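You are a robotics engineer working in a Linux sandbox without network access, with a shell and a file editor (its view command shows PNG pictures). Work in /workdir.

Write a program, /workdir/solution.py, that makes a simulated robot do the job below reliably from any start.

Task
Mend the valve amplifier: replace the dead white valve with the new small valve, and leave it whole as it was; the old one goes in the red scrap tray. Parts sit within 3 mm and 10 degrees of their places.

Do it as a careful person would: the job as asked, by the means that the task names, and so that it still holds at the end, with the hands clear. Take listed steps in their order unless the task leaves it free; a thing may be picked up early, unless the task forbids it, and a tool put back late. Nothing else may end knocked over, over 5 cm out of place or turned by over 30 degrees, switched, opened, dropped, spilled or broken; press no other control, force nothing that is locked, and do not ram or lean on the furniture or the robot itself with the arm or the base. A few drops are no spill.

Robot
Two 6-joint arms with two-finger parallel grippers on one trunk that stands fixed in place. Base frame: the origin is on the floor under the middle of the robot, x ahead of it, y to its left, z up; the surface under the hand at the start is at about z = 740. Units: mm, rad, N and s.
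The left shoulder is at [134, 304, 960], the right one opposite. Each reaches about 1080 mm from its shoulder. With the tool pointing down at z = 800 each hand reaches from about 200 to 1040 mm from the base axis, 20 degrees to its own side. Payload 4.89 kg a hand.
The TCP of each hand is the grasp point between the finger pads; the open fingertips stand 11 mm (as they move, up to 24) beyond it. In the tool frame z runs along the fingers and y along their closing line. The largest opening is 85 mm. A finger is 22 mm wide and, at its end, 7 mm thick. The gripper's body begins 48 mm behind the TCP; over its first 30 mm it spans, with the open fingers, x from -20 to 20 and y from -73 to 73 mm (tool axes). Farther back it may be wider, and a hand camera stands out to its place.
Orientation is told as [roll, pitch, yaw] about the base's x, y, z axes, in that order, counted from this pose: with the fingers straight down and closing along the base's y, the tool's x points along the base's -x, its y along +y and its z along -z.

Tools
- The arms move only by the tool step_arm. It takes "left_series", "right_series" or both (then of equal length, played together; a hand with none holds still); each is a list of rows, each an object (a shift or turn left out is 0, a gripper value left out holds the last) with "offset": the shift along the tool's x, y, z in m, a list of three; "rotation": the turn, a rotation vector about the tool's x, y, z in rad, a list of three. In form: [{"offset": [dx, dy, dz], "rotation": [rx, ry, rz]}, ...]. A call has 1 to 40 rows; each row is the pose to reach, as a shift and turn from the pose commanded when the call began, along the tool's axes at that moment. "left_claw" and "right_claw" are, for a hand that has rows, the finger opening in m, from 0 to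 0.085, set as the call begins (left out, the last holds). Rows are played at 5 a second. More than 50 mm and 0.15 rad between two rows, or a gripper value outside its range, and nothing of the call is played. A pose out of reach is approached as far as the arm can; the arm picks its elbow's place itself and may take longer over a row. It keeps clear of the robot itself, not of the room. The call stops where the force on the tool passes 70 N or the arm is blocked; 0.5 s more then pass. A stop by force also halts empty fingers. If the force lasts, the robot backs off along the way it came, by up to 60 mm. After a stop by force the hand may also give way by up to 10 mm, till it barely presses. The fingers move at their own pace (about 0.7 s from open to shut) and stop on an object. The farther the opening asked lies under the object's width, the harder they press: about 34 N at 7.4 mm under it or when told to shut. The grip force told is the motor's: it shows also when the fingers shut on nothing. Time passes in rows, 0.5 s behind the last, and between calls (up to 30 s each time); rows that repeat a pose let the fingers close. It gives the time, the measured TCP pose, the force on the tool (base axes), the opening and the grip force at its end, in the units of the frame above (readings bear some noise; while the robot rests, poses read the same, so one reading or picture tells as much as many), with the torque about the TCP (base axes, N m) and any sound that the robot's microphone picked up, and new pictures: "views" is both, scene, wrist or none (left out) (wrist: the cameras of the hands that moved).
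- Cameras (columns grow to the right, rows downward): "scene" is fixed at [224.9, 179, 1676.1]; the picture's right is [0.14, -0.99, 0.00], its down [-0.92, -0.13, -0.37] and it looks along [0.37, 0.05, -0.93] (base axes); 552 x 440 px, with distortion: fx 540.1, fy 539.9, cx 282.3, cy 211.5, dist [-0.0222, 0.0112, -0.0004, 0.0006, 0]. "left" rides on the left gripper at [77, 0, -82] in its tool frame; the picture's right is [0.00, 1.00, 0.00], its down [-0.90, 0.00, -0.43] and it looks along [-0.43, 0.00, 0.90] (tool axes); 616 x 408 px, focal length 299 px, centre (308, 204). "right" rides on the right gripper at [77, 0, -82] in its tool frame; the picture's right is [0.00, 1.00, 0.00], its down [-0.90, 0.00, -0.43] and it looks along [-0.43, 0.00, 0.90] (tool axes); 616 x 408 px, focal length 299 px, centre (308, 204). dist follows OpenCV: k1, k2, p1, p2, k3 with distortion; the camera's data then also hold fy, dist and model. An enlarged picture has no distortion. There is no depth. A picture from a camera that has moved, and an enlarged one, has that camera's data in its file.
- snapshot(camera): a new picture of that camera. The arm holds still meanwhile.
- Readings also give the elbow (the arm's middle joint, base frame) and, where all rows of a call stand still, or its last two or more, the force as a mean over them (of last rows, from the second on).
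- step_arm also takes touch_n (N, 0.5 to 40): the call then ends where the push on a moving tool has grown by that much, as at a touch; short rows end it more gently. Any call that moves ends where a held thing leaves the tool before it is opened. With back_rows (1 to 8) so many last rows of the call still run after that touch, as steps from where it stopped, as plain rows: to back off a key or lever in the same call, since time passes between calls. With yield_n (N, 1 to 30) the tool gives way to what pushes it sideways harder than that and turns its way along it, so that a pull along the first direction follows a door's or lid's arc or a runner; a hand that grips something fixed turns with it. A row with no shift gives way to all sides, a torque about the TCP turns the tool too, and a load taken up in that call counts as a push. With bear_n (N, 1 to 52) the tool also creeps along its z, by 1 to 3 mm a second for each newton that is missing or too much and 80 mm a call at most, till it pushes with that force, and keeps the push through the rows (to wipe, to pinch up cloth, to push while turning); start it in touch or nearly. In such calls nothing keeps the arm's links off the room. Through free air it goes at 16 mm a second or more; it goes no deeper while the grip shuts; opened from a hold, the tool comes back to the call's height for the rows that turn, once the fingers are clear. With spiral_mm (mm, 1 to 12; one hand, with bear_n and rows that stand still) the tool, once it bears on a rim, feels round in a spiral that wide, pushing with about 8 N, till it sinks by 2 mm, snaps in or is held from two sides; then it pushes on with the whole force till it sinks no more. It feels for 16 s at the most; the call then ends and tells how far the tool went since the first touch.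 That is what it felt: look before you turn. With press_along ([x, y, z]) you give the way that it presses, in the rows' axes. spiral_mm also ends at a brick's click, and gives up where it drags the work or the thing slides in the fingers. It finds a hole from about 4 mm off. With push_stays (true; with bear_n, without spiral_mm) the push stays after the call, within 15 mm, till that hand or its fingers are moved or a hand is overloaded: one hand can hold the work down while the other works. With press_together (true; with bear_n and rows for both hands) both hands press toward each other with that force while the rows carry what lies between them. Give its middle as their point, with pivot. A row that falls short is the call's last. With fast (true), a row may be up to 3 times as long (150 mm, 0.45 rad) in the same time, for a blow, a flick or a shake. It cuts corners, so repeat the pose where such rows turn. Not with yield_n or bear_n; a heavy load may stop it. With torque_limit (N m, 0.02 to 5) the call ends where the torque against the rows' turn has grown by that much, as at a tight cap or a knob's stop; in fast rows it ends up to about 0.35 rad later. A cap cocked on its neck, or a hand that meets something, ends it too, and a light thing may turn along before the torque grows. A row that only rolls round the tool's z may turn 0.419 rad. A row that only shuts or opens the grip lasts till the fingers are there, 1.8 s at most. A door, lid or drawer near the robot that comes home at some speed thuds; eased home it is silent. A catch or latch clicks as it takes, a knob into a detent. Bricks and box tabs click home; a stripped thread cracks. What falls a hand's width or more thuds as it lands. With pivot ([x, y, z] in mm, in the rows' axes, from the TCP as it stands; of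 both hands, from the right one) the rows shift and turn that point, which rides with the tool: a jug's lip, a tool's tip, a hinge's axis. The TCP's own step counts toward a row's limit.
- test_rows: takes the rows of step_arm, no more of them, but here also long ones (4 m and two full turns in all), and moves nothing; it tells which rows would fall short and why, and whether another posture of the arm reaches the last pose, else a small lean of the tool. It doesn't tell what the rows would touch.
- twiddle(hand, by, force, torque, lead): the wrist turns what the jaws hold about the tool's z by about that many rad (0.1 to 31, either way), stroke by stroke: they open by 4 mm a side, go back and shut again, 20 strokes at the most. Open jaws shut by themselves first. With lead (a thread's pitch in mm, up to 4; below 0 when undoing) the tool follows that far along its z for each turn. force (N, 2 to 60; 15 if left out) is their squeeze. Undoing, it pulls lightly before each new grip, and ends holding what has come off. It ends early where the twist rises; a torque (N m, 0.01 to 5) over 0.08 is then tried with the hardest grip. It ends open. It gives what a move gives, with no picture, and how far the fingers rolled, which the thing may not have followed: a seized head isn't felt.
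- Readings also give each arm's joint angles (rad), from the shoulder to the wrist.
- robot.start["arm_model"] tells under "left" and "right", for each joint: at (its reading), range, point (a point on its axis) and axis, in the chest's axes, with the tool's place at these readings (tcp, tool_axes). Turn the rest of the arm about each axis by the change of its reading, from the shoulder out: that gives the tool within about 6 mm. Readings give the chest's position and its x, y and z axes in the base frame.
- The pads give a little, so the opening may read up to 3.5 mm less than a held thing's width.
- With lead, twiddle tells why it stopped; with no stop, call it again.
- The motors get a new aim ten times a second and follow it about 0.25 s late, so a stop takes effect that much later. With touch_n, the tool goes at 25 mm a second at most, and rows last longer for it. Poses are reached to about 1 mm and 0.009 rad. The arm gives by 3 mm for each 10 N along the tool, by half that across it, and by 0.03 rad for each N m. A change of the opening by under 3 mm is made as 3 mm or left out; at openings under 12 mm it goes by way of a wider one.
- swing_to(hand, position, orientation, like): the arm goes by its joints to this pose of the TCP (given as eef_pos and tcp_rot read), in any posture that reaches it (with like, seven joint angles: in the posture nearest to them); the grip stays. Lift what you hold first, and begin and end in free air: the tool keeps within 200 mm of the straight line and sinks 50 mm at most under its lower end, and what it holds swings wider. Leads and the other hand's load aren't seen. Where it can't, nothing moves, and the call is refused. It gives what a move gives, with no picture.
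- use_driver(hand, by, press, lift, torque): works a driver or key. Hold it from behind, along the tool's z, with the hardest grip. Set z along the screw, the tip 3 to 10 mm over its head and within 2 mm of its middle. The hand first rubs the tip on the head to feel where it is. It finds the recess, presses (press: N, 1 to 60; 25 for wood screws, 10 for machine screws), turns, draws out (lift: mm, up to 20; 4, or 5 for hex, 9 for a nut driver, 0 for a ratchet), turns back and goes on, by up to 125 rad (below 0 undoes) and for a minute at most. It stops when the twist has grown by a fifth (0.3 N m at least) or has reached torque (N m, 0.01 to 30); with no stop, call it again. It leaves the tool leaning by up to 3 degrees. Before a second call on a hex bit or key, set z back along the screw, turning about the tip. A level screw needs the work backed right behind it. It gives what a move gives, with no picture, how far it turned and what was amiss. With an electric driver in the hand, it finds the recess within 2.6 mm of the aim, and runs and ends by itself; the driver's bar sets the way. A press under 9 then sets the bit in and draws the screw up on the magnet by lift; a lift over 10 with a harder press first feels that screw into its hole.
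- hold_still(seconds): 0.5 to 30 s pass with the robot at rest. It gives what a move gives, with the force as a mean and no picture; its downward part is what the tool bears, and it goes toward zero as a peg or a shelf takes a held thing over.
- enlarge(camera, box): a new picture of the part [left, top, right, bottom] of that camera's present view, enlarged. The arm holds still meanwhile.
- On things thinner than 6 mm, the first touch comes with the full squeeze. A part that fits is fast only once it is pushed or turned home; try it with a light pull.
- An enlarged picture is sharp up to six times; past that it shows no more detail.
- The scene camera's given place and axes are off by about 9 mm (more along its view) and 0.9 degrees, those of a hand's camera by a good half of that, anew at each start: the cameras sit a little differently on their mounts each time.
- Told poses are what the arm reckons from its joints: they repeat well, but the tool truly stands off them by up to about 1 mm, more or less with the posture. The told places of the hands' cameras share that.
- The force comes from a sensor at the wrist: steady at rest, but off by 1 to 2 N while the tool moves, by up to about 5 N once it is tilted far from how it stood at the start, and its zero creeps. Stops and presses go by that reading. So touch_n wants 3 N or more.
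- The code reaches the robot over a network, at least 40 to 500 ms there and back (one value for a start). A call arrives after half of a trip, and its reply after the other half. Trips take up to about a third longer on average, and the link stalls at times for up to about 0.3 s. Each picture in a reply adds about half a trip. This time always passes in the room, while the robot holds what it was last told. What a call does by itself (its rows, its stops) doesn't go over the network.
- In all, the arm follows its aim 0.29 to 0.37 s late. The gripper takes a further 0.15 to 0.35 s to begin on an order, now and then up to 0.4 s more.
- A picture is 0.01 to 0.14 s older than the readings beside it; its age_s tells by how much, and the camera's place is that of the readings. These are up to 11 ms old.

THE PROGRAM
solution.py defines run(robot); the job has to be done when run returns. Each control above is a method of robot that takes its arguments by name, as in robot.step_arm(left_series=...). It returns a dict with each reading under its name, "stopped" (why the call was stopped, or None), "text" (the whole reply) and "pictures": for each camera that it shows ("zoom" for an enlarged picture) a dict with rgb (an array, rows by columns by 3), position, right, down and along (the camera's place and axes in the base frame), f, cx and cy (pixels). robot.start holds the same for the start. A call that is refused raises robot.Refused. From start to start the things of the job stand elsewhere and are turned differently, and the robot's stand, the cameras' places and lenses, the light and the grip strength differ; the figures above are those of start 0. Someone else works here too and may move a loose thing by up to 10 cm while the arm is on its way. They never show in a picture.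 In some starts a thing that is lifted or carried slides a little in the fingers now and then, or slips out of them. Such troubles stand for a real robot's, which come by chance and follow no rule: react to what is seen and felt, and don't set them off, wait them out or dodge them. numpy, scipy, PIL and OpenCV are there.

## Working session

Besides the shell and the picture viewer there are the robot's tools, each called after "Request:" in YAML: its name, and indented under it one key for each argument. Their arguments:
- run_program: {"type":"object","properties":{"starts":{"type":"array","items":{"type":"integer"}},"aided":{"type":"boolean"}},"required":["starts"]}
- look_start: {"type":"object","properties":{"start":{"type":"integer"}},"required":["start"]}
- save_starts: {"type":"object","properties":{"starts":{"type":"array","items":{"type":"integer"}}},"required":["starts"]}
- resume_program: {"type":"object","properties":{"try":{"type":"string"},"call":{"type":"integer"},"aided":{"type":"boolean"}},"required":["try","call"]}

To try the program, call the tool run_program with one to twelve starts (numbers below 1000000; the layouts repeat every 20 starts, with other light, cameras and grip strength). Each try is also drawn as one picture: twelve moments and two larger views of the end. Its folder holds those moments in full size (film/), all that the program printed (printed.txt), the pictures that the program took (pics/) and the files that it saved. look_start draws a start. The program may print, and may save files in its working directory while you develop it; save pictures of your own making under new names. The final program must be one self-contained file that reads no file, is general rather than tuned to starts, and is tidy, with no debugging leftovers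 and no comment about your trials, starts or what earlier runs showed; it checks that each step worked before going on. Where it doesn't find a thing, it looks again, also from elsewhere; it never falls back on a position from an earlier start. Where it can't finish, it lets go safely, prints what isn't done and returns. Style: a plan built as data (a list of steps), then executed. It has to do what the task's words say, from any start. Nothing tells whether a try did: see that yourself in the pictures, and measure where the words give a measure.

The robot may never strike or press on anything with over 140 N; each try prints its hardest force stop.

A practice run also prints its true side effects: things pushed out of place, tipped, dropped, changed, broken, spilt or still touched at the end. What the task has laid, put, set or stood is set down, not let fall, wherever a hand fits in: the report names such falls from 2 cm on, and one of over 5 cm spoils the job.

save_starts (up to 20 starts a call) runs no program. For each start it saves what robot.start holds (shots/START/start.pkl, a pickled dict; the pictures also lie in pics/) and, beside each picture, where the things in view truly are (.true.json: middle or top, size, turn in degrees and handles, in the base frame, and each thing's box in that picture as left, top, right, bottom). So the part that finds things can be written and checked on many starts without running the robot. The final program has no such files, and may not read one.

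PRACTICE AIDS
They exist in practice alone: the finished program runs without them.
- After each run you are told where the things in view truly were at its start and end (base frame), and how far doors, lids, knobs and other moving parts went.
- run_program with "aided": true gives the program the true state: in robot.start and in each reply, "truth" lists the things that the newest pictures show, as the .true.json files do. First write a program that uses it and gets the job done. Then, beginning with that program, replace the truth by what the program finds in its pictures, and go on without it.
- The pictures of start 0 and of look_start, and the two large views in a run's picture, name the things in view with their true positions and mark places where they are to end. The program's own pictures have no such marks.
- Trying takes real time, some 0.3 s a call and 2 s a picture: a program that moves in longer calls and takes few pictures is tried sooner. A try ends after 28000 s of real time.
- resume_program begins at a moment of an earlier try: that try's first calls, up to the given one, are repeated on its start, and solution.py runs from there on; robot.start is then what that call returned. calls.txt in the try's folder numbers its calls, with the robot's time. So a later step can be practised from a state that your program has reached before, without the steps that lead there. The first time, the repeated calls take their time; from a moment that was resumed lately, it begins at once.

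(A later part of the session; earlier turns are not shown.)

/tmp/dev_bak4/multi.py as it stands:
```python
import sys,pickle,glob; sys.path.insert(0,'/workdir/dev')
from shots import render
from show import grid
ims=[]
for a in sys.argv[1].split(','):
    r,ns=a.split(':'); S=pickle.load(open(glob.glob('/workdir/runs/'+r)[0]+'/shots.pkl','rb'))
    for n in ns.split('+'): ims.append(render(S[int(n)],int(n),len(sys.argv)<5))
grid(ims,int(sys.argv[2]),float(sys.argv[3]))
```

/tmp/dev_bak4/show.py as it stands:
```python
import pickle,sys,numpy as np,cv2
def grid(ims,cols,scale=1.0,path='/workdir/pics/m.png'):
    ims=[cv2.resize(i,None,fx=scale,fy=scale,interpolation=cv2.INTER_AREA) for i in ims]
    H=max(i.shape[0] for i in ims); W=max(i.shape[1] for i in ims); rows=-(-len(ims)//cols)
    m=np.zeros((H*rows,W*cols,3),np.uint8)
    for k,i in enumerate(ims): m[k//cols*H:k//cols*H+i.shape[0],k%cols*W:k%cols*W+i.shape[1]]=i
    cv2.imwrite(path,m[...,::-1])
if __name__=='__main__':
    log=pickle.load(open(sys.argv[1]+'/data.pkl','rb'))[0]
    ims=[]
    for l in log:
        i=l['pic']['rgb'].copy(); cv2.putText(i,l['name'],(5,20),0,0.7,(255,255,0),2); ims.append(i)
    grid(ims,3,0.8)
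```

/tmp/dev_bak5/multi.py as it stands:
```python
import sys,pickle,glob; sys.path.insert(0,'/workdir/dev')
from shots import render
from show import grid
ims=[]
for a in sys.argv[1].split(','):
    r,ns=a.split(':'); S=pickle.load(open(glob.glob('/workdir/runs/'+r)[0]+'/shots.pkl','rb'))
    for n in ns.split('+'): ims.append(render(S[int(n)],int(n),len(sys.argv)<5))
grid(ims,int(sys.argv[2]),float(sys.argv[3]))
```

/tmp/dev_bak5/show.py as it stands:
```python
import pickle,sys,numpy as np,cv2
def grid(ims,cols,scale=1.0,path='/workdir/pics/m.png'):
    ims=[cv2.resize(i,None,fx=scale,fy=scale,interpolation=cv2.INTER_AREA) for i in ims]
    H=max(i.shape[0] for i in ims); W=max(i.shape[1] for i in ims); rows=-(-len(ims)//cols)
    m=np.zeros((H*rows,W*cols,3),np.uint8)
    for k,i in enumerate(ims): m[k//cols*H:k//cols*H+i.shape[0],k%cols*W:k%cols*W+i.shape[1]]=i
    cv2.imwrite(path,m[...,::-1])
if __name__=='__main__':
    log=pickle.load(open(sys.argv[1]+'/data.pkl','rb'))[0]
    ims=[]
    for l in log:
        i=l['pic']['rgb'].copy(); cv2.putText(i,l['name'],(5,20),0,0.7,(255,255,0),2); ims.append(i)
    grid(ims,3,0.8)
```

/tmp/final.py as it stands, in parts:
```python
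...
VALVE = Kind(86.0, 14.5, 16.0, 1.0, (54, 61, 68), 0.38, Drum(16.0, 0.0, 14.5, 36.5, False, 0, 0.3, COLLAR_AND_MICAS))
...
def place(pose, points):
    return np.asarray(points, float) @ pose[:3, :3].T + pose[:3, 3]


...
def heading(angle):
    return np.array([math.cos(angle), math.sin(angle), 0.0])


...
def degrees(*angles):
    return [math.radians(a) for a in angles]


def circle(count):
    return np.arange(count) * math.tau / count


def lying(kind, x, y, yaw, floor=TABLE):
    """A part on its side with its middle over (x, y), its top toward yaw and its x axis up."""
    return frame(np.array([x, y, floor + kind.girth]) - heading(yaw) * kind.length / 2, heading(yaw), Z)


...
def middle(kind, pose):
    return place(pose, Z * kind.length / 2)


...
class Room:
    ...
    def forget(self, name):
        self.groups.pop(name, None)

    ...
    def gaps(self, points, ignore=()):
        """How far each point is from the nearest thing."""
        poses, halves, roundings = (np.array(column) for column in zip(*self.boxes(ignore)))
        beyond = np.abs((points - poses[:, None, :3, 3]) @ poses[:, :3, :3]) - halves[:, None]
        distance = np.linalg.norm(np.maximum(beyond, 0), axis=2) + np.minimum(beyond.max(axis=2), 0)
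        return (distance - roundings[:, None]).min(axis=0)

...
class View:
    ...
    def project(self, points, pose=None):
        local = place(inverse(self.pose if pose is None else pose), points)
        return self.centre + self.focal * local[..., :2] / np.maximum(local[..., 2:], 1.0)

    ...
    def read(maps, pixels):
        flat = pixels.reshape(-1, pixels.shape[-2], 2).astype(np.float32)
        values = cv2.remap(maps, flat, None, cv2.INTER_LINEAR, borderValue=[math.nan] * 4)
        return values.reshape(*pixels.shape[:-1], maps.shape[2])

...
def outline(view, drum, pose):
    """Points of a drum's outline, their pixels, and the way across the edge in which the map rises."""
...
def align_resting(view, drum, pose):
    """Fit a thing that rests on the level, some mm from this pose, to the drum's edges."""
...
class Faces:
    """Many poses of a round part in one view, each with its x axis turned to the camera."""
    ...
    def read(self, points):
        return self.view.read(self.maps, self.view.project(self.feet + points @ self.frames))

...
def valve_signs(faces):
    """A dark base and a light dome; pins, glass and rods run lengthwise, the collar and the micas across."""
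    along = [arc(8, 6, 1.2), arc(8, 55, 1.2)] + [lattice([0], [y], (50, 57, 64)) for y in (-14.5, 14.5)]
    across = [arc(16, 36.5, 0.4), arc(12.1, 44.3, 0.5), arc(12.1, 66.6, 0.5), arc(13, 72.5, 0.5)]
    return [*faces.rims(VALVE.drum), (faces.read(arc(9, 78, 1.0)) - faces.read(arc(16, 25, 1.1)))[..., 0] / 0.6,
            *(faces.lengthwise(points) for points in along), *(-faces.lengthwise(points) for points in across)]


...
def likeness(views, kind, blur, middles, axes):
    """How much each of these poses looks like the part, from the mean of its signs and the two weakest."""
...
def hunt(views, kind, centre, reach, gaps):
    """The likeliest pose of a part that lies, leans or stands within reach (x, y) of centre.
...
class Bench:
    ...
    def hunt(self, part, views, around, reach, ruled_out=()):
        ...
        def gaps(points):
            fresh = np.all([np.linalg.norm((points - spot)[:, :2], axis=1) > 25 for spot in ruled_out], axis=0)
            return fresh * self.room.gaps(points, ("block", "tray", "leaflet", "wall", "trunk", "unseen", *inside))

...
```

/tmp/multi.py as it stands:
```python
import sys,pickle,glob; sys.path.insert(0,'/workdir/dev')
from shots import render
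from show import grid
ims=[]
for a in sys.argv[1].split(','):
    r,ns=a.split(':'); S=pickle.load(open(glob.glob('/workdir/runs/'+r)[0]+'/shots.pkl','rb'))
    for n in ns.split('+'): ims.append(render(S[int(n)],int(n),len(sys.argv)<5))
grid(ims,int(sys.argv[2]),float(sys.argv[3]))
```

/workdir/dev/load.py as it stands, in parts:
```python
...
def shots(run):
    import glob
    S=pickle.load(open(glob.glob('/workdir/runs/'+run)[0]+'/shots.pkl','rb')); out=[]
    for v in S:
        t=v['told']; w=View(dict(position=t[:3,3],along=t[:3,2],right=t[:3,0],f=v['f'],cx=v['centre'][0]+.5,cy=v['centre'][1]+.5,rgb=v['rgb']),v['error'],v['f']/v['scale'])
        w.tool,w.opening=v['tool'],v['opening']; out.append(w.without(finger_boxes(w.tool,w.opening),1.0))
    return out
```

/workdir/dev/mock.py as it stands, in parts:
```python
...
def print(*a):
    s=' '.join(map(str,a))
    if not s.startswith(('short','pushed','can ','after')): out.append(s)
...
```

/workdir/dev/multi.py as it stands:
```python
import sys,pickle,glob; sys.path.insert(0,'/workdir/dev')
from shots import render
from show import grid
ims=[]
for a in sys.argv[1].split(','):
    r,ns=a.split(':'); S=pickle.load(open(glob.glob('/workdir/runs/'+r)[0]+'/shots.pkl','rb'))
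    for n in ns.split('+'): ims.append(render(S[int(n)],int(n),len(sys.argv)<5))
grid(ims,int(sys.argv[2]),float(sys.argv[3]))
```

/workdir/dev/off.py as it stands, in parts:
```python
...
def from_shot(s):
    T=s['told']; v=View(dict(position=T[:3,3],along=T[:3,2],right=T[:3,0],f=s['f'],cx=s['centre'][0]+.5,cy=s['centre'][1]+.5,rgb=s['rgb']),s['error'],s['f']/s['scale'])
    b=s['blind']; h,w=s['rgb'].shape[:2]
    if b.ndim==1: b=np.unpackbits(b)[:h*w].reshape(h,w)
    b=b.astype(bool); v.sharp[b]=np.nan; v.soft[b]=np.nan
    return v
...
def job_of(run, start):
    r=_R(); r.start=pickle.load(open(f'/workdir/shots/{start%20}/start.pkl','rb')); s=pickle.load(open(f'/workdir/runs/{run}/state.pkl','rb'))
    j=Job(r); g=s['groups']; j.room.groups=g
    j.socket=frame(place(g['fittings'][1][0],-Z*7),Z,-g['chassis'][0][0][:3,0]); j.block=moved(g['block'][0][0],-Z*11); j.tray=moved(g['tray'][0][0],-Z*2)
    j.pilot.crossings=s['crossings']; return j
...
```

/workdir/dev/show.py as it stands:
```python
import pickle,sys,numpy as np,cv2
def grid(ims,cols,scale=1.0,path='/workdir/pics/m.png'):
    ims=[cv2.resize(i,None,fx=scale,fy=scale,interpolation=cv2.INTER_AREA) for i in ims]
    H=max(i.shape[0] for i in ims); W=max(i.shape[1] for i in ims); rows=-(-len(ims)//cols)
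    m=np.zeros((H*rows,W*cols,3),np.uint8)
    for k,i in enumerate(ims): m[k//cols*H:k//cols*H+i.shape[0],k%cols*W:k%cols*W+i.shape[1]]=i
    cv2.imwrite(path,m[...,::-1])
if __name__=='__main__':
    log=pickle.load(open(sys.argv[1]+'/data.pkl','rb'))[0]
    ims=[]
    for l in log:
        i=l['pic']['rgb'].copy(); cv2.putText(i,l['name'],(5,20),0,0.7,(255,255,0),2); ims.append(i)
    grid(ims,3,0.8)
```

```bash
cd /workdir; python dev/shots.py 033_start245 0,1,2,9,10,11,12 4 0.7 2>&1 | tail -3; cat dev/shots.py | head -40; ls runs/033_start245 runs/033_start245/pics | head -40
```

```text
import sys,pickle,glob,numpy as np,cv2; sys.path.insert(0,'/workdir/dev')
from show import grid
def render(v,n,marks=True):
    im=v['rgb'].copy()
    if marks:
        b=np.unpackbits(v['blind'])[:im.shape[0]*im.shape[1]].reshape(im.shape[:2])>0
        cs,_=cv2.findContours(b.astype(np.uint8),cv2.RETR_LIST,cv2.CHAIN_APPROX_SIMPLE); cv2.drawContours(im,cs,-1,(255,0,255),1)
        al=[m for m in v['marks'] if m[0]=='a']; best=max(al,key=lambda m:m[1]) if al else None
        for m in v['marks']:
            if m[0]=='a' and m is not best: continue
            for p in m[2]:
                if np.all(np.abs(p)<5000): cv2.circle(im,tuple(np.round(p).astype(int)),1,{'s':(0,255,0),'a':(255,255,0),'t':(255,0,0)}[m[0]],-1)
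    cv2.putText(im,str(n),(5,22),0,0.8,(255,255,0),2); return im
if __name__=='__main__':
    S=pickle.load(open(glob.glob('/workdir/runs/'+sys.argv[1])[0]+'/shots.pkl','rb'))
    ns=[]
    for a in sys.argv[2].split(','):
        ns+=range(int(a.split('-')[0]),min(len(S),int(a.split('-')[-1])+1))
    grid([render(S[n],n) for n in ns],int(sys.argv[3]) if len(sys.argv)>3 else 3,float(sys.argv[4]) if len(sys.argv)>4 else 0.75)
runs/033_start245:
calls.txt
film
film.png
log.txt
pics
printed.txt
shots.pkl
solution.py
state.pkl

runs/033_start245/pics:
000_left.json
000_left.png
000_right.json
000_right.png
000_scene.json
000_scene.png
004_zoom.json
004_zoom.png
006_zoom.json
006_zoom.png
009_zoom.json
009_zoom.png
011_zoom.json
011_zoom.png
014_zoom.json
014_zoom.png
017_zoom.json
017_zoom.png
019_zoom.json
019_zoom.png
022_zoom.json
022_zoom.png
024_zoom.json
024_zoom.png
028_zoom.json
028_zoom.png
031_zoom.json
031_zoom.png
```

View /workdir/pics/m.png

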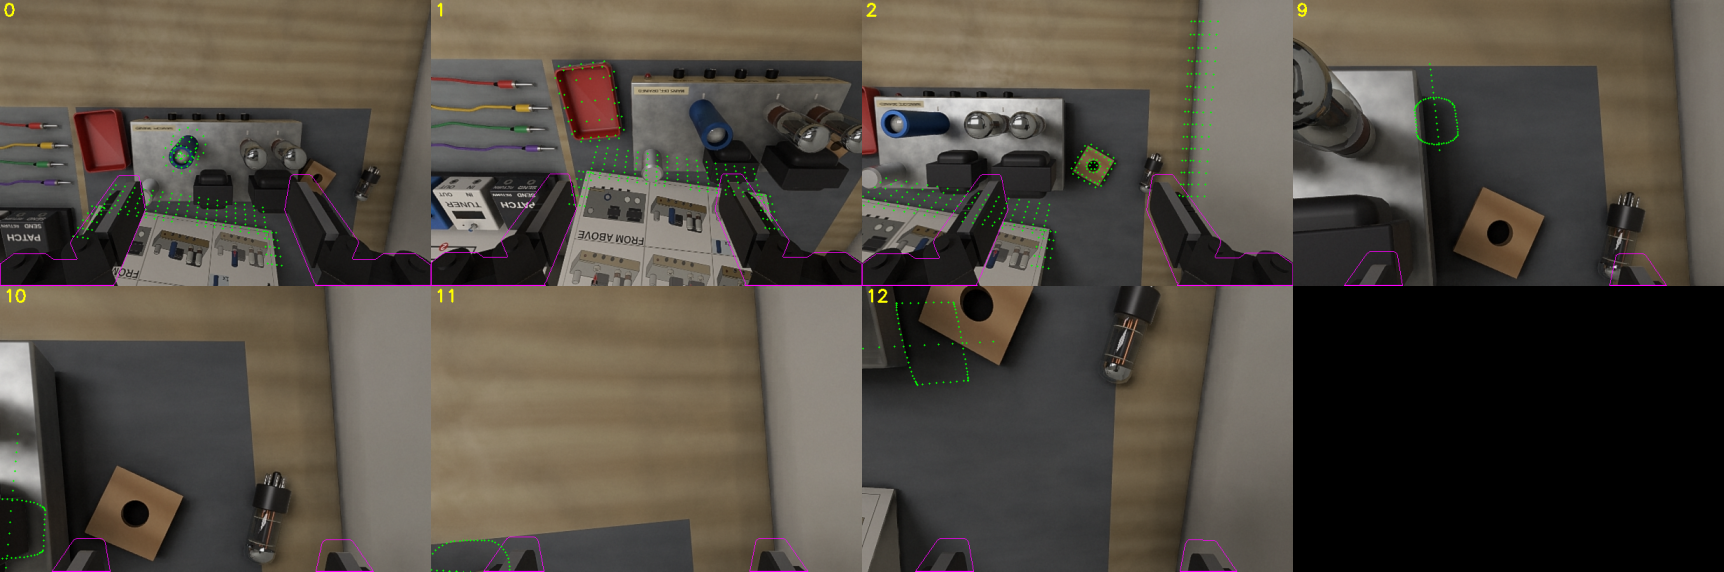

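```bash
cd /workdir; cat dev/off.py; cat /tmp/t11.py; sed -n 1,60p runs/033_start245/log.txt | cut -c1-200; diff <(sed -n '/^def hunt/,/^def align_free/p' /tmp/dev_bak5/p2_vision.py) <(sed -n '/^def hunt/,/^def align_free/p' dev/p2_vision.py)
```

```text
"""offline access to a run's own pictures"""
import sys,json,glob,os,pickle
os.environ['OMP_NUM_THREADS']='1'; os.environ['OPENBLAS_NUM_THREADS']='1'
for _f in ('p1_motion','p2_vision','p3_job'): exec(compile(open(f'/workdir/dev/{_f}.py').read(),_f,'exec'))
np.set_printoptions(precision=2,suppress=True,linewidth=170)
def nums(run): return sorted(int(os.path.basename(f)[:3]) for f in glob.glob(f'/workdir/runs/{run}/pics/*_zoom.png'))
def pic(run,n):
    p=json.load(open(f'/workdir/runs/{run}/pics/{n:03d}_zoom.json')); p['rgb']=cv2.imread(f'/workdir/runs/{run}/pics/{n:03d}_zoom.png')[...,::-1].copy(); return p
def vw(run,n,err,target):
    p=pic(run,n); d=(np.array(target,float)-p['position'])@np.array(p['along']); return View(p,err,d)
def cal(run,sock):
    err=np.zeros(6); t=(*sock,DECK+60); ns=nums(run)[3:9]
    f=calibrate([vw(run,n,err,t) for n in ns],rigid((*sock,DECK)))
    return err,f
def clues(view,t,pose):
    return np.tanh(t.rule(**{k:view.means(place(pose,p)[None]) for k,p in t.probes.items()})).ravel()
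def from_shot(s):
    T=s['told']; v=View(dict(position=T[:3,3],along=T[:3,2],right=T[:3,0],f=s['f'],cx=s['centre'][0]+.5,cy=s['centre'][1]+.5,rgb=s['rgb']),s['error'],s['f']/s['scale'])
    b=s['blind']; h,w=s['rgb'].shape[:2]
    if b.ndim==1: b=np.unpackbits(b)[:h*w].reshape(h,w)
    b=b.astype(bool); v.sharp[b]=np.nan; v.soft[b]=np.nan
    return v
class _R:
    class Refused(Exception): pass
def job_of(run, start):
    r=_R(); r.start=pickle.load(open(f'/workdir/shots/{start%20}/start.pkl','rb')); s=pickle.load(open(f'/workdir/runs/{run}/state.pkl','rb'))
    j=Job(r); g=s['groups']; j.room.groups=g
    j.socket=frame(place(g['fittings'][1][0],-Z*7),Z,-g['chassis'][0][0][:3,0]); j.block=moved(g['block'][0][0],-Z*11); j.tray=moved(g['tray'][0][0],-Z*2)
    j.pilot.crossings=s['crossings']; return j
def why(j,pose,opening,ignore):
    a=j.arm.linkage.solve(pose)
    if a is None: return 'reach'
    hand=carried(pose,hand_balls(opening)); links=j.arm.linkage.balls(a); out=[]
    for n in j.room.groups:
        if n in ignore: continue
        ig=[k for k in j.room.groups if k!=n]
        for nm,b in (('pads',hand[:16]),('hand',hand[16:]),('links',links)):
            c=j.room.clearance(b,ig)
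            if c<0: out.append('%s/%s %.0f'%(nm,n,c))
    return ' '.join(out) or 'ok'
exec(open('/workdir/dev/off.py').read())
import time
C=pickle.load(open('/tmp/cases.pkl','rb'))
for c in C:
    room=Room(); room.groups=c['groups']; gaps=lambda p:room.gaps(p,('block','tray','unseen','trunk','wall','leaflet','can',c['part']))
    views=[from_shot(s) for s in c['S'][1:]]; kind=CAN if c['part']=='can' else VALVE; t0=time.time()
    f=hunt(views,kind,c['aim'],np.array([45,45]),gaps); t1=time.time(); g=align_free(views,kind.drum,f.pose)
    h=hunt(views[:1],kind,c['aim']+[30,-40,0],np.array([90,140]),gaps); t2=time.time()
    tl=lambda p:math.degrees(math.acos(p[2,2]))-(c['truth'][2] if kind is VALVE else min(c['truth'][2],180-c['truth'][2]))
    print(c['id'],c['part'][:4],'%.2f'%f.score,(middle(kind,f.pose)-c['truth'][0]).round(),'%.0f'%tl(f.pose),'| %.2f'%g.score,(middle(kind,g.pose)-c['truth'][0]).round(),'%.0f'%tl(g.pose),'w %.2f'%whiteness(views,g.pose),
          '| one %.2f %.0f'%(h.score,np.linalg.norm((middle(kind,h.pose)-c['truth'][0])[:2])),'t %.0f %.0f'%(t1-t0,t2-t1),flush=True)
[  0   0.0]    truth new small valve [771.0, 514.0, 756.0] 62.0 92
[  0   0.0]    truth blue shielding can [675.0, 115.0, 841.0] -90.0 0
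[  0   0.0]    truth dead white valve [675.0, 115.0, 839.0] -90.0 0
[  0   0.0]    truth red scrap tray [674.0, -74.0, 756.0] -84.0 0
[  0   0.0]    truth valve amplifier chassis [706.0, 170.0, 803.0] -90.0 0
[  0   0.0] STEP survey the bench
[  1   2.4]   arm 7 {} [444.6, 341.1, 1092.5] [0.002, -0.003, -0.002] F [0.2, 0.2, -0.3] o 85.0  
[  2   5.5]   arm 9 {'left_claw': 0.085} [642.7, 169.7, 1102.1] [0.002, 0.252, -0.002] F [0.2, 0.4, 0.3] o 85.0  
[  2   5.5]    truth valve block [757.0, 397.0, 751.0] -119.0 0
[  2   5.5]  reach cost 0.09 [ 642.5  169.8 1102.2] z[-25   0 -97] x[-97   0  25] cpu 0.0
[  3   5.5]   search [0] rim 0.76 [672.5 117.3 795. ] 0
[  3   5.5]  note can socket mid [672.5 117.3 841. ] z[  0.   0. 100.]
[  3   5.5]  note dead valve socket mid [672.5 117.3 839. ] z[  0.   0. 100.]
[  4   9.1]   arm 6 {'left_claw': 0.085} [638.5, 27.1, 1040.3] [-0.003, -0.054, -0.002] F [-0.1, 0.5, -0.7] o 85.0  
[  4   9.1]  reach cost 2.44 [ 638.6   27.1 1039.8] z[   5    0 -100] x[-100    0   -5] cpu 0.3
[  6  13.3]   arm 11 {'left_claw': 0.085} [715.0, 367.8, 1064.5] [-0.004, 0.351, 0.002] F [0.4, -0.3, 0.6] o 85.0  
[  6  13.3]  reach cost 0.06 [ 715.2  367.1 1064.4] z[-34   0 -94] x[-94   0  34] cpu 0.0
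[  7  13.3]   search [2] bench 0.70 [673.2 596.4 740. ] -1
[  7  13.3] STEP find the socket
[  8  17.9]   arm 13 {'left_claw': 0.085} [672.1, 118.0, 930.7] [0.002, -0.001, 1.503] F [0.5, 0.8, -1.4] o 85.0  
[  8  17.9]  reach cost 0.19 [672.6 118.4 930.5] z[   0    0 -100] x[  -7 -100    0] cpu 0.0
[ 10  21.9]   arm 10 {'left_claw': 0.085} [739.8, 9.8, 951.9] [0.004, 0.1, 0.396] F [0.4, 0.1, -0.8] o 85.0  
[ 10  21.9]  reach cost 0.10 [740.4  10.3 952.6] z[  -9   -4 -100] x[-92 -39  10] cpu 0.0
[ 12  25.3]   arm 7 {'left_claw': 0.085} [681.4, 117.4, 1070.7] [-0.004, -0.101, 0.004] F [0.1, 0.3, -1.0] o 85.0  
[ 12  25.3]  reach cost 0.05 [ 681.5  117.1 1071. ] z[  10    0 -100] x[-100    0  -10] cpu 0.0
[ 14  28.7]   arm 7 {'left_claw': 0.085} [740.2, 224.2, 952.4] [0.0, 0.098, -0.4] F [0.7, 0.0, 0.4] o 85.0  
[ 14  28.7]  reach cost 0.06 [740.5 224.1 952.7] z[  -9    4 -100] x[-92  39  10] cpu 0.0
[ 16  32.7]   arm 10 {'left_claw': 0.085} [672.2, 116.5, 931.0] [-0.002, 0.003, -1.499] F [0.7, 1.2, -0.8] o 85.0  
[ 16  32.7]  reach cost 0.09 [672.5 116.1 930.5] z[   0    0 -100] x[ -7 100   0] cpu 0.0
[ 18  37.2]   arm 13 {'left_claw': 0.085} [673.8, 117.4, 930.4] [-0.003, 0.002, -0.002] F [0.5, -0.4, -0.9] o 85.0  
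[ 18  37.2]  reach cost 0.15 [673.6 117.2 930.5] z[   0    0 -100] x[-100    0    0] cpu 0.0
[ 19  37.2]   search [3] rim 0.84 [674.9 114.3 795. ] 0
[ 19  37.2]   search [4] rim 0.85 [677.  112.5 795. ] 0
[ 19  37.2]   search [5] rim 0.82 [675.2 116.6 795. ] 0
[ 19  37.2]   search [6] rim 0.86 [676.4 120.9 795. ] 0
[ 19  37.2]   search [7] rim 0.80 [676.6 116.1 795. ] 0
[ 19  37.2]   search [8] rim 0.83 [674.3 116.1 795. ] 0
[ 19  37.2]   align 3 0.81 [675.2 117.4 789.4] z[  0   0 100] x[-100    0    0]
[ 19  37.2]   align 4 0.86 [677.3 118.  788.8] z[  0   0 100] x[-100    0    0]
[ 19  37.2]   align 5 0.79 [677.3 116.8 789.7] z[  0   0 100] x[-100    0    0]
[ 19  37.2]   align 6 0.86 [676.5 115.5 788.4] z[  0   0 100] x[-100    0    0]
[ 19  37.2]   align 7 0.84 [677.  113.  789.3] z[  0   0 100] x[-100    0    0]
[ 19  37.2]   align 8 0.88 [678.3 115.8 789.3] z[  0   0 100] x[-100    0    0]
[ 19  37.2]   calibrate 0.88 [675.8 115.  795.2] z[  0   0 100] x[-100    0    0] [-0.5 -0.5 -6. ] [-0.4 -0.1 -0.5]
[ 19  37.2]  note can socket mid [675.8 115.  841. ] z[  0.   0. 100.]
[ 19  37.2]  note dead valve socket mid [675.8 115.  839. ] z[  0.   0. 100.]
[ 19  37.2] STEP find the tray, the block and the new valve
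[ 19  37.2]   search [2] hole 0.77 [757.8 397.5 740. ] -30
[ 19  37.2]   search [1] floor 0.81 [674.8 -72.1 740. ] 6
[ 19  37.2]   search [0, 1, 2] left_foot 0.78 [870.3  96.7 740. ] -9
[ 19  37.2]  note new valve lost 
[ 20  42.8]   arm 9 {'left_claw': 0.085} [767.1, 373.3, 923.4] [0.197, 0.447, 0.0] F [0.9, -0.3, 0.3] o 85.0  
[ 20  42.8]  reach cost 0.47 [767.3 373.5 922.6] z[-43  20 -88] x[-90   0  43] cpu 0.0
[ 21  42.8]   hunt [9] 0.36 mid [646.3 350.5 768.1] [-94.  -4. -33.] w 0.47
[ 22  48.4]   arm 4 {'left_claw': 0.085} [777.4, 433.6, 923.0] [0.197, 0.447, 0.002] F [1.4, -0.8, 0.4] o 85.0  
[ 22  48.4]  reach cost 0.41 [777.3 433.5 922.6] z[-43  20 -88] x[-90   0  43] cpu 0.0
[ 23  48.4]   hunt [10] 0.39 mid [739.3 339.5 846.8] [-92.  -1. -38.] w 0.40
[ 24  54.7]   arm 7 {'left_claw': 0.085} [607.6, 433.5, 922.6] [0.208, 0.454, 0.005] F [1.5, 0.1, 1.3] o 85.0  
[ 24  54.7]  reach cost 0.47 [607.3 433.5 922.6] z[-43  20 -88] x[-90   0  43] cpu 0.0
[ 25  54.7]   hunt [11] 0.30 mid [608.4 338.7 845.2] [  2. -78. -62.] w 0.40
```

```bash
cd /workdir; W=200 dev/lg 033_start247 19 70 | grep -v "^19 search \[[3-8]\|^19 align"; cat dev/hook.py 2>/dev/null | head -150; ls dev
```

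```text
19 calibrate 0.84 [674.8 165.1 794.8] z[0 0 100] x[-100 0 0] [2.8 -4.3 -2.8] [-0.1 -0. 0.3]
19 note can socket mid [674.8 165.1 841. ] z[0. 0. 100.]
19 note dead valve socket mid [674.8 165.1 839. ] z[0. 0. 100.]
19 STEP find the tray, the block and the new valve
19 search [2] hole 0.70 [618.7 463.1 740. ] -2
19 search [1] floor 0.83 [714.8 -24.9 740. ] 14
19 search [0, 1, 2] left_foot 0.60 [837. 132. 740.] -4
19 note new valve lost 
20 reach cost 0.47 [766.5 423.1 922.5] z[-43 20 -88] x[-90 0 43]
21 hunt [9] 0.38 mid [643.1 400.2 763.4] [-95. -8. -30.] w 0.47
22 reach cost 0.41 [776.5 483.1 922.5] z[-43 20 -88] x[-90 0 43]
23 hunt [10] 0.36 mid [670.6 417.4 830.9] [-91. -13. -39.] w 0.50
24 reach cost 0.47 [606.5 483.1 922.5] z[-43 20 -88] x[-90 0 43]
25 hunt [11] 0.35 mid [608. 410.9 830.7] [9. 74. -67.] w 0.40
26 reach cost 1.27 [868.2 483.1 943.8] z[-5 20 -98] x[-100 0 5]
27 hunt [12] 0.35 mid [790. 392.5 848.7] [-5. -21. -98.] w 0.40
28 reach cost 0.34 [778.4 254.5 926.3] z[-43 0 -90] x[-90 0 43]
29 hunt [13] 0.52 mid [693.7 190.6 842. ] [33. 35. -87.] w 0.74
30 reach cost 1.63 [742.6 169.5 968. ] z[-25 0 -97] x[58 -80 -15]
32 reach cost 0.35 [676.5 233.6 970.8] z[5 -14 -99] x[-36 92 -15]
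34 reach cost 0.52 [713.9 216.8 974.8] z[-34 -20 -92] x[-94 0 34]
35 hunt [14, 15, 16] 0.25 mid [684.5 194.1 809.3] [57. 75. -33.] w 0.20
35 hunt [13] 0.49 mid [657.3 137.1 814.9] [-68. -49. 54.] w 0.40
36 reach cost 0.15 [641. 93.8 943.7] z[5 14 -99] x[-36 -92 -15]
38 reach cost 0.71 [621.6 166.6 943.7] z[11 -10 -99] x[-76 64 -15]
40 reach cost 0.08 [678.4 136.6 950.1] z[-34 0 -94] x[-94 0 34]
41 hunt [17, 18, 19] 0.25 mid [613.6 122.6 789.8] [-6. -46. 89.] w -0.10
42 reach cost 0.03 [608.4 254.5 926.3] z[-43 0 -90] x[-90 0 43]
43 hunt [20] 0.38 mid [608.5 390.3 828.7] [-7. 83. 56.] w 0.40
44 reach cost 0.87 [868.4 254.5 948.1] z[-5 0 -100] x[-100 0 5]
45 hunt [21] 0.47 mid [891.5 123.4 776.3] [54. 37. -75.] w 0.21
46 reach cost 3.99 [839.6 113.9 902.5] z[24 -6 -97] x[-76 -64 -15]
48 reach cost 3.59 [849.6 156.3 902.3] z[24 -6 -97] x[-36 92 -15]
50 reach cost 3.92 [858.4 122.9 909.1] z[5 0 -100] x[-100 0 -5]
51 hunt [22, 23, 24] 0.33 mid [901.3 112.1 760.9] [49. 18. -85.] w 0.05
51 hunt [21] 0.45 mid [852.3 172.2 861.7] [42. -10. -90.] w 0.21
52 reach cost 0.12 [836. 128.9 990.5] z[5 14 -99] x[-36 -92 -15]
54 reach cost 0.26 [835.1 215.2 990.5] z[5 -14 -99] x[-36 92 -15]
56 reach cost 0.92 [845.7 198.4 995.8] z[-15 -20 -97] x[-99 0 15]
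57 hunt [25, 26, 27] 0.34 mid [881.1 151.7 799.2] [-27. 49. 83.] w 0.53
58 reach cost 0.43 [739.5 -15.5 941.2] z[-25 0 -97] x[-97 0 25]
59 hunt [28] 0.38 mid [760.2 120.1 846.8] [40. 52. -75.] w 0.40
60 reach cost 0.05 [608.4 -15.5 926.3] z[-43 0 -90] x[-90 0 43]
61 hunt [29] 0.35 mid [607.3 116.9 831.4] [5. 77. -64.] w 0.40
62 reach cost 1.35 [816.5 -15.5 945. ] z[20 0 -98] x[-98 0 -20]
63 hunt [30] 0.69 mid [902.1 38.3 774.1] [56. 46. -70.] w 0.60
64 reach cost 3.96 [850.2 28.8 900.3] z[24 -6 -97] x[-76 -64 -15]
66 reach cost 3.99 [836.8 60.8 892.2] z[41 1 -91] x[-36 92 -15]
68 reach cost 3.92 [869. 37.8 906.8] z[5 0 -100] x[-100 0 -5]
69 hunt [31, 32, 33] 0.38 mid [862. 26.6 801.8] [-56. 15. -81.] w 0.51
69 hunt [30] 0.64 mid [902. -21.9 770.7] [58. -24. -78.] w 0.25
70 reach cost 4.03 [856.8 -31.5 899.5] z[15 3 -99] x[-97 -20 -15]


# ---- development only
import pickle as _pk, traceback as _tb, time as _time
_log = open("log.txt", "w"); _shots = []; _truth = {}; _now = [0.0]; _calls = [0]
np.set_printoptions(precision=1, suppress=True, linewidth=200)
_print = print
def _say(*a):
    _print("[%3d %5.1f]" % (_calls[0], _now[0]), *a, file=_log, flush=True)
def print(*a):
    _say("PRINT", *a); _print(*a)
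def _pp(p):
    return "%s z%s x%s" % (p[:3, 3], np.round(p[:3, 2] * 100).astype(int), np.round(p[:3, 0] * 100).astype(int))
class _Robot:
    def __init__(s, r): s._r = r; s.start = r.start; s.Refused = r.Refused; s._t(r.start)
    def _t(s, rep):
        for t in rep.get("truth", []) or []:
            if t["name"] in ("new small valve", "dead white valve", "blue shielding can", "valve block", "red scrap tray", "valve amplifier chassis"):
                v = (t["centre"], t["yaw"], t["tilt"])
                if _truth.get(t["name"]) != v: _say("   truth", t["name"], *v)
                _truth[t["name"]] = v
    def __getattr__(s, n):
        f = getattr(s._r, n)
        def g(**k):
            _calls[0] += 1
            rep = f(**k); _now[0] = rep.get("t", _now[0])
            if n == "step_arm":
                rows = k.get("left_series") or k.get("right_series")
                _say("  arm", len(rows), {a: b for a, b in k.items() if "series" not in a and a != "press_along"}, rep["left_eef_pos"], rep["left_tcp_rot"], "F", rep["left_ft_force"], "o", rep["left_opening"], rep["stopped"] or "", rep.get("heard", ""))
            s._t(rep)
            return rep
        return g
_shoot = Eyes.shoot
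def _shoot2(self, *a, **k):
    v = _shoot(self, *a, **k); v.n = len(_shots); v.marks = []
    _shots.append(dict(rgb=v.rgb.astype(np.uint8), told=v.told, error=v.mount_error, f=v.focal, centre=v.centre, scale=v.scale, tool=self.arm.pose, opening=self.arm.opening,
                       marks=v.marks, call=_calls[0], blind=np.packbits(np.isnan(v.soft[..., 0]))))
    return v
Eyes.shoot = _shoot2
_search, _align, _stripe, _calibrate = search, align, stripe, calibrate
def search(views, t, *a, **k):
    f = _search(views, t, *a, **k)
    _say("  search", [v.n for v in views], list(t.probes)[0], "%.2f" % f.score, place(f.pose, t.centre), "%.0f" % math.degrees(t.yaw_of(f.pose)))
    for v in views: v.marks.append(("s", f.score, v.project(place(f.pose, np.vstack(list(t.probes.values()))))))
    return f
def align(vs, drum, *a, **k):
    f = _align(vs, drum, *a, **k)
    _say("  align", vs[0].n, "%.2f" % f.score, _pp(f.pose))
    for v in vs: v.marks.append(("a", f.score, outline(v, drum, f.pose)[1]))
    return f
_hunt = hunt
def hunt(vs, kind, *a):
    f = _hunt(vs, kind, *a)
    _say("  hunt", [v.n for v in vs], "%.2f" % f.score, "mid", middle(kind, f.pose), np.round(100 * f.pose[:3, 2]), "w %.2f" % whiteness(vs, f.pose))
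    for v in vs: v.marks.append(("s", f.score, np.vstack([outline(v, kind.drum, f.pose)[1], v.project(place(f.pose, np.outer(range(0, 87, 6), Z)))])))
    return f
_pinpoint = pinpoint
def pinpoint(v, t, *a):
    f = _pinpoint(v, t, *a)
    _say("  pinpoint", v.n, list(t.probes)[0], "%.2f" % f.score, place(f.pose, t.centre))
    return f
def stripe(v, pose):
    f = _stripe(v, pose)
    _say("  stripe", v.n, "%.2f" % f.score, "%.1f" % math.degrees(bearing(f.pose[:3, 0])))
    v.marks.append(("t", f.score, v.project(place(f.pose, lattice([16], [0], range(16, 36, 3))))))
    return f
def calibrate(views, can):
    f = _calibrate(views, can); e = views[0].mount_error
    _say("  calibrate %.2f" % f.score, _pp(f.pose), e[:3], np.degrees(e[3:]))
    return f
def _wrap(cls, name):
    f = getattr(cls, name)
    def g(self, *a, **k):
        t0 = _time.process_time(); r = f(self, *a, **k)
        if name == "reach": _say(" reach cost %.2f" % r.cost, _pp(r.poses[0]), "cpu %.1f" % (_time.process_time() - t0))
        if name == "note_grip": _say(" held", a[0].name, "in tool", _pp(inverse(a[1])))
        if name == "note" and a[1] != "hand": _say(" note", a[0].name, a[1], "" if a[0].pose is None else "mid %s z%s" % (middle(a[0].kind, a[0].pose), np.round(100 * a[0].pose[:3, 2])))
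        return r
    setattr(cls, name, g)
_wrap(Pilot, "reach"); _wrap(Bench, "note_grip"); _wrap(Bench, "note")
def _named(step):
    def act(job):
        _say("STEP", step.name); _jobs[:] = [job]; return step.action(job)
    return step._replace(action=act)
_jobs = []
PLAN = [_named(s) for s in PLAN]
_run = run
def run(robot):
    try:
        _run(_Robot(robot))
    except Exception:
        _say(_tb.format_exc()); raise
    finally:
        _pk.dump(_shots, open("shots.pkl", "wb"))
        if _jobs: _pk.dump(dict(groups=_jobs[0].room.groups, angles=_jobs[0].arm.angles, aim=_jobs[0].arm.aim, load=_jobs[0].pilot.load, crossings=_jobs[0].pilot.crossings), open("state.pkl", "wb"))
build.sh
collect.py
data.py
ed.py
errs.pkl
hook.py
inhand.py
kin.py
last.py
layouts.py
lg
lib0.py
load.py
lyset.py
mk
mock.py
mont.py
montage.py
multi.py
off.py
ortho.py
p1_motion.py
p2_vision.py
p3_job.py
shots.py
show.py
sum
x_collect.py
x_drop.py
x_flip.py
x_gap.py
x_play.py
```

```bash
cd /workdir; cat > /tmp/t20.py <<'EOF'
exec(open('/workdir/dev/off.py').read())
import time
for run,st,n,around,true in (('033_start245',245,10,(686,475,740),(771,514,756)),('033_start247',247,10,(685,525,740),(710,562,756))):
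    S=pickle.load(open(f'/workdir/runs/{run}/shots.pkl','rb')); j=job_of(run,st); v=from_shot(S[n])
    for nm in ('new valve','can','dead valve','unseen'): j.room.forget(nm)
    yaws=circle(72); axes=np.array([heading(a) for a in yaws]); mids=np.tile(np.array(true,float),(72,1))
    for blur in (4,3,2,1):
        l=likeness([v],VALVE,blur,mids,axes); print(run,blur,l.max().round(2),np.degrees(yaws[l.argmax()]))
    print('gap',j.room.gaps(np.array([true],float),("block", "tray", "leaflet", "wall", "trunk", "unseen")))
    t=time.time(); f=j.hunt(j.new,[v],np.array(around,float),(90,145)); print(f.score,middle(VALVE,f.pose),time.time()-t)
    t=time.time(); f=j.hunt(j.new,[v],np.array(true,float),(45,45)); print(f.score,middle(VALVE,f.pose),time.time()-t)
EOF
python /tmp/t20.py; grep -h "hunt" runs/033_start23[4-8]/log.txt runs/033_start24[046]/log.txt | grep -v "\[.*,.*,.*\] 0" | cut -c1-120 | head -30
```

```text
033_start245 4 0.26 345.0
033_start245 3 0.3 340.0
033_start245 2 0.37 340.0
033_start245 1 0.37 345.0
gap [16.]
0.36306332156135757 [727.57 361.02 853.99] 2.7303225994110107
0.5480354787940505 [772.12 512.04 761.63] 1.1682868003845215
033_start247 4 0.18 345.0
033_start247 3 0.19 345.0
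033_start247 2 0.25 335.0
033_start247 1 0.38 335.0
gap [16.]
0.35817299580658035 [669.58 416.86 828.53] 2.8383522033691406
0.3734014768727339 [687.66 574.17 761.05] 1.1015746593475342
[ 21  40.7]   hunt [9] 0.35 mid [695.8 350.3 765. ] [-93.  -2. -37.] w 0.11
[ 23  45.7]   hunt [10] 0.37 mid [789.3 342.4 848.5] [-90.  -5. -42.] w 0.40
[ 25  52.0]   hunt [11] 0.30 mid [656.8 339.9 835.6] [  1. -81. -59.] w 0.40
[ 27  57.9]   hunt [12] 0.71 mid [923.5 459.8 750.3] [  -1. -100.    9.] w 0.19
[ 21  35.0]   hunt [9] 0.78 mid [531.6 455.7 753.8] [59. 81.  1.] w 0.68
[ 21  43.1]   hunt [9] 0.65 mid [627.7 507.1 755.7] [ 12. -99.  -8.] w 0.07
[ 21  32.2]   hunt [9] 0.44 mid [668.4 456.2 763.9] [-91. -15.  38.] w 0.50
[ 23  36.3]   hunt [10] 0.45 mid [677.6 456.5 778.6] [-95. -12.  30.] w 0.64
[ 21  34.0]   hunt [9] 0.79 mid [463.  394.4 753.3] [37. 93. -0.] w 0.61
[ 21  36.9]   hunt [9] 0.61 mid [559.8 504.6 755.8] [-60. -80.   6.] w 0.39
[ 21  37.5]   hunt [9] 0.35 mid [653.1 350.8 786.8] [-93.  -8. -36.] w 0.47
[ 23  42.3]   hunt [10] 0.40 mid [738.7 341.1 852.4] [-81. -10. -58.] w 0.40
[ 25  47.8]   hunt [11] 0.58 mid [499.5 319.3 763.5] [-94.  35.  -5.] w 0.34
[ 21  35.7]   hunt [9] 0.43 mid [614.5 453.2 784. ] [-50.   4. -87.] w 0.12
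[ 23  40.7]   hunt [10] 0.40 mid [619.2 466.7 817.7] [-95.  21. -24.] w 0.46
[ 25  46.1]   hunt [11] 0.31 mid [564.6 477.2 780.1] [  2. -73. -68.] w 0.40
[ 27  51.8]   hunt [12] 0.66 mid [751.1 544.2 751.1] [-23.  97.  10.] w 0.56
```

```bash
cd /workdir; python dev/multi.py 033_start247:2+9+10+11,033_start245:10+12 3 1.0; ls -d runs/* | wc -l; ls runs | sed 's/_.*//' | uniq -c | tr '\n' ' '
```

```text
121
      9 010       9 011       1 012       1 013       1 014       6 015       6 016       2 017      12 018       8 019      10 020       1 021       1 022       1 023       6 024       6 025       6 026       4 027       6 028       4 029       3 030       6 031       2 032      10 033 
```

View /workdir/pics/m.png

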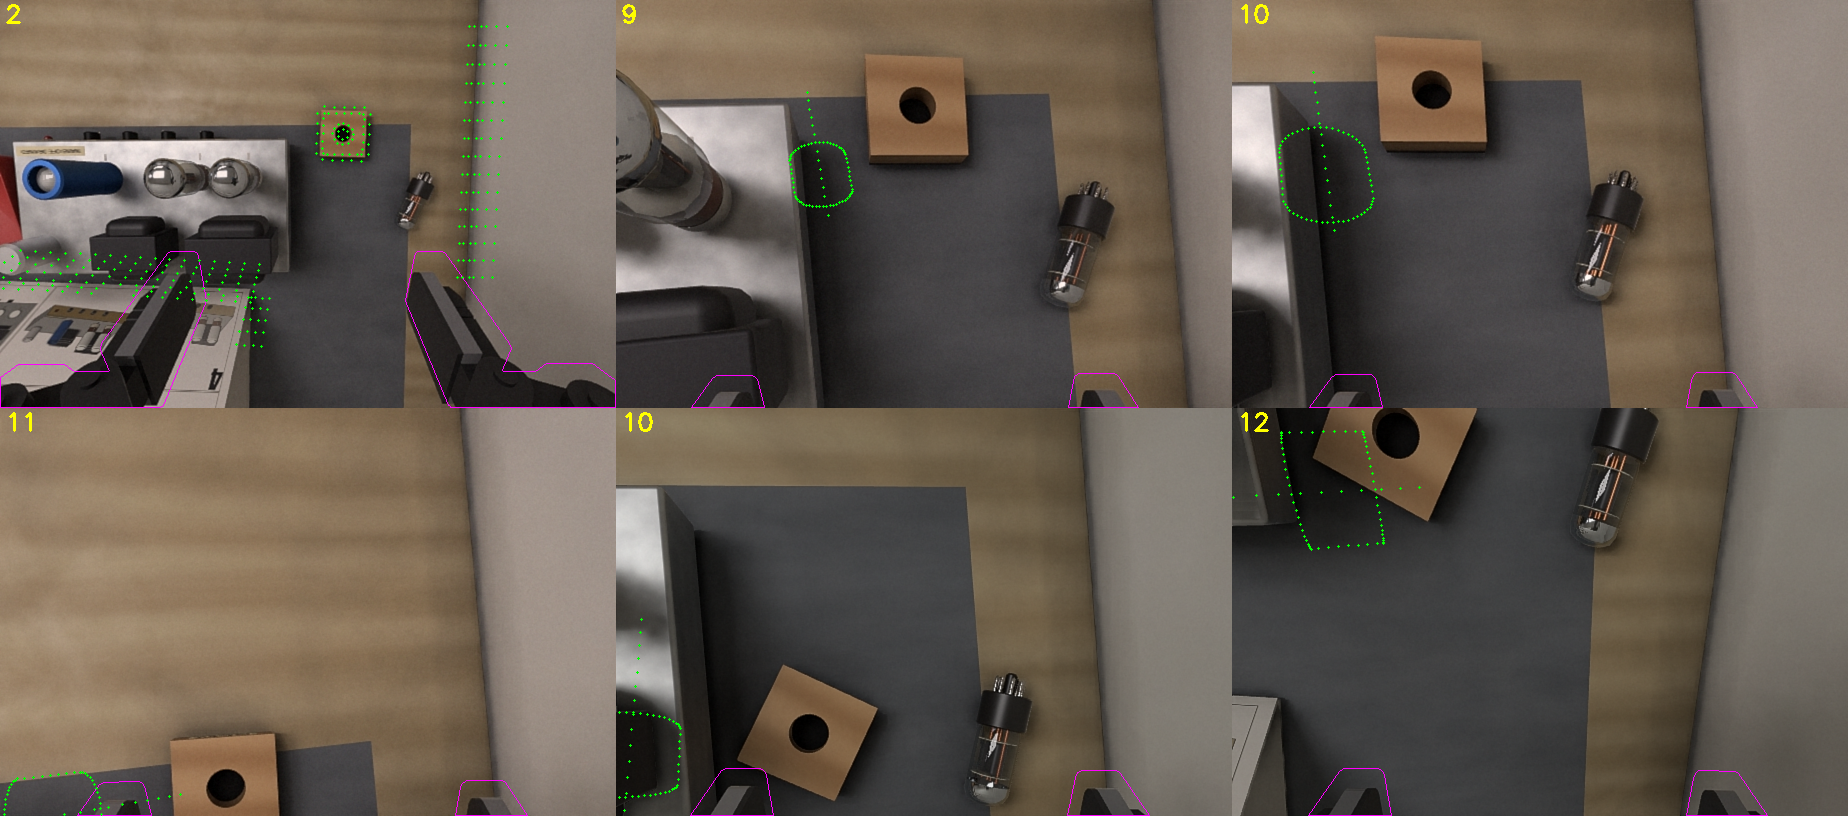

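```bash
cd /workdir; cat > /tmp/t21.py <<'EOF'
exec(open('/workdir/dev/off.py').read())
import sys; sys.path.insert(0,'/workdir/dev')
from show import grid
ims=[]
for run,st,n,true,yaw in (('033_start245',245,10,(771,514,756),-17),('033_start247',247,10,(710,562,756),-25),('033_start247',247,9,(710,562,756),-25)):
    S=pickle.load(open(f'/workdir/runs/{run}/shots.pkl','rb')); v=from_shot(S[n])
    pose=lying(VALVE,true[0],true[1],math.radians(yaw))
    g=align_resting(v,VALVE.drum,pose); print(g.score,middle(VALVE,g.pose),g.pose[:3,2])
    for p in (pose,g.pose):
      for blur in (4,2,1):
        s=valve_signs(Faces(v,blur,p[None,:3,3],p[None,:3,2]))
        print(blur,np.array([np.nan_to_num(np.clip(x,-.5,1),nan=.2).mean() for x in s]),likeness([v],VALVE,blur,middle(VALVE,p)[None],p[None,:3,2]))
    im=S[n]['rgb'].copy(); c=v.project(np.array([true],float))[0]
    im=cv2.resize(im,None,fx=4,fy=4,interpolation=cv2.INTER_CUBIC)
    for p,col in ((pose,(0,255,0)),(g.pose,(255,255,0))):
        for q in np.vstack([outline(v,VALVE.drum,p)[1],v.project(place(p,np.outer(range(0,87,6),Z)))]): cv2.circle(im,tuple(np.round(q*4+1.5).astype(int)),2,col,-1)
    x,y=(c*4).astype(int); im=cv2.copyMakeBorder(im,400,400,400,400,cv2.BORDER_CONSTANT); ims.append(im[y+400-380:y+400+380,x+400-280:x+400+280])
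grid(ims,3,1.0)
EOF
python /tmp/t21.py
```

```text
0.8141075968742371 [772.47 514.36 756.  ] [ 0.95 -0.31  0.  ]
4 [ 1.    1.    1.    0.62  1.    0.65  0.76  0.39  0.17 -0.33 -0.46  0.27  0.19] [0.26]
2 [ 1.    1.    1.    0.62  1.    0.59  0.84  0.54  0.58 -0.05 -0.36  0.48  0.05] [0.37]
1 [ 1.    0.85  0.53  0.62  1.    0.44  0.86  0.65  0.71  0.24 -0.3   0.55  0.11] [0.39]
4 [ 1.    0.83  1.    0.62  1.    0.69  0.77  0.36  0.15 -0.35 -0.48  0.29  0.18] [0.25]
2 [ 1.    0.79  1.    0.62  1.    0.76  0.81  0.58  0.55 -0.13 -0.29  0.55  0.1 ] [0.37]
1 [0.98 0.88 1.   0.78 1.   0.69 0.74 0.69 0.77 0.17 0.04 0.7  0.39] [0.54]
0.6479597687721252 [709.3 562.3 756. ] [ 0.91 -0.41  0.  ]
4 [ 1.    0.8   1.    0.25  0.9   0.61  0.88  0.52  0.26 -0.13 -0.47 -0.47 -0.42] [0.15]
2 [ 0.92  1.    1.    0.22  0.9   0.73  0.89  0.53  0.47  0.27 -0.34 -0.37 -0.36] [0.25]
1 [ 0.62  1.    1.    0.43  0.9   0.77  0.83  0.7   0.67  0.57 -0.1  -0.14 -0.08] [0.38]
4 [ 1.    0.84  1.    0.25  0.81  0.62  0.87  0.53  0.27 -0.07 -0.45 -0.48 -0.43] [0.16]
2 [ 0.98  0.81  1.    0.52  0.81  0.74  0.86  0.55  0.47  0.38 -0.35 -0.39 -0.34] [0.26]
1 [ 0.84  1.    1.    0.29  0.81  0.73  0.82  0.7   0.67  0.72 -0.18 -0.13  0.05] [0.38]
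0.6545945405960083 [709.35 563.05 756.  ] [ 0.91 -0.4   0.  ]
4 [ 1.    0.85  1.    0.62  1.    0.43  0.8   0.49  0.19  0.14 -0.2  -0.35 -0.28] [0.25]
2 [ 1.    0.83  1.    0.62  1.    0.53  0.79  0.53  0.51  0.43  0.09 -0.13 -0.29] [0.35]
1 [ 1.    0.71  1.    0.47  1.    0.63  0.69  0.67  0.68  0.61  0.31  0.07 -0.25] [0.41]
4 [ 1.    0.87  1.    0.46  0.92  0.45  0.8   0.49  0.19  0.15 -0.15 -0.41 -0.25] [0.24]
2 [ 1.    0.89  1.    0.56  0.92  0.59  0.78  0.6   0.46  0.51  0.12 -0.23 -0.18] [0.35]
1 [ 1.    0.78  1.    0.63  0.92  0.61  0.7   0.75  0.69  0.72  0.33  0.05 -0.02] [0.48]
```

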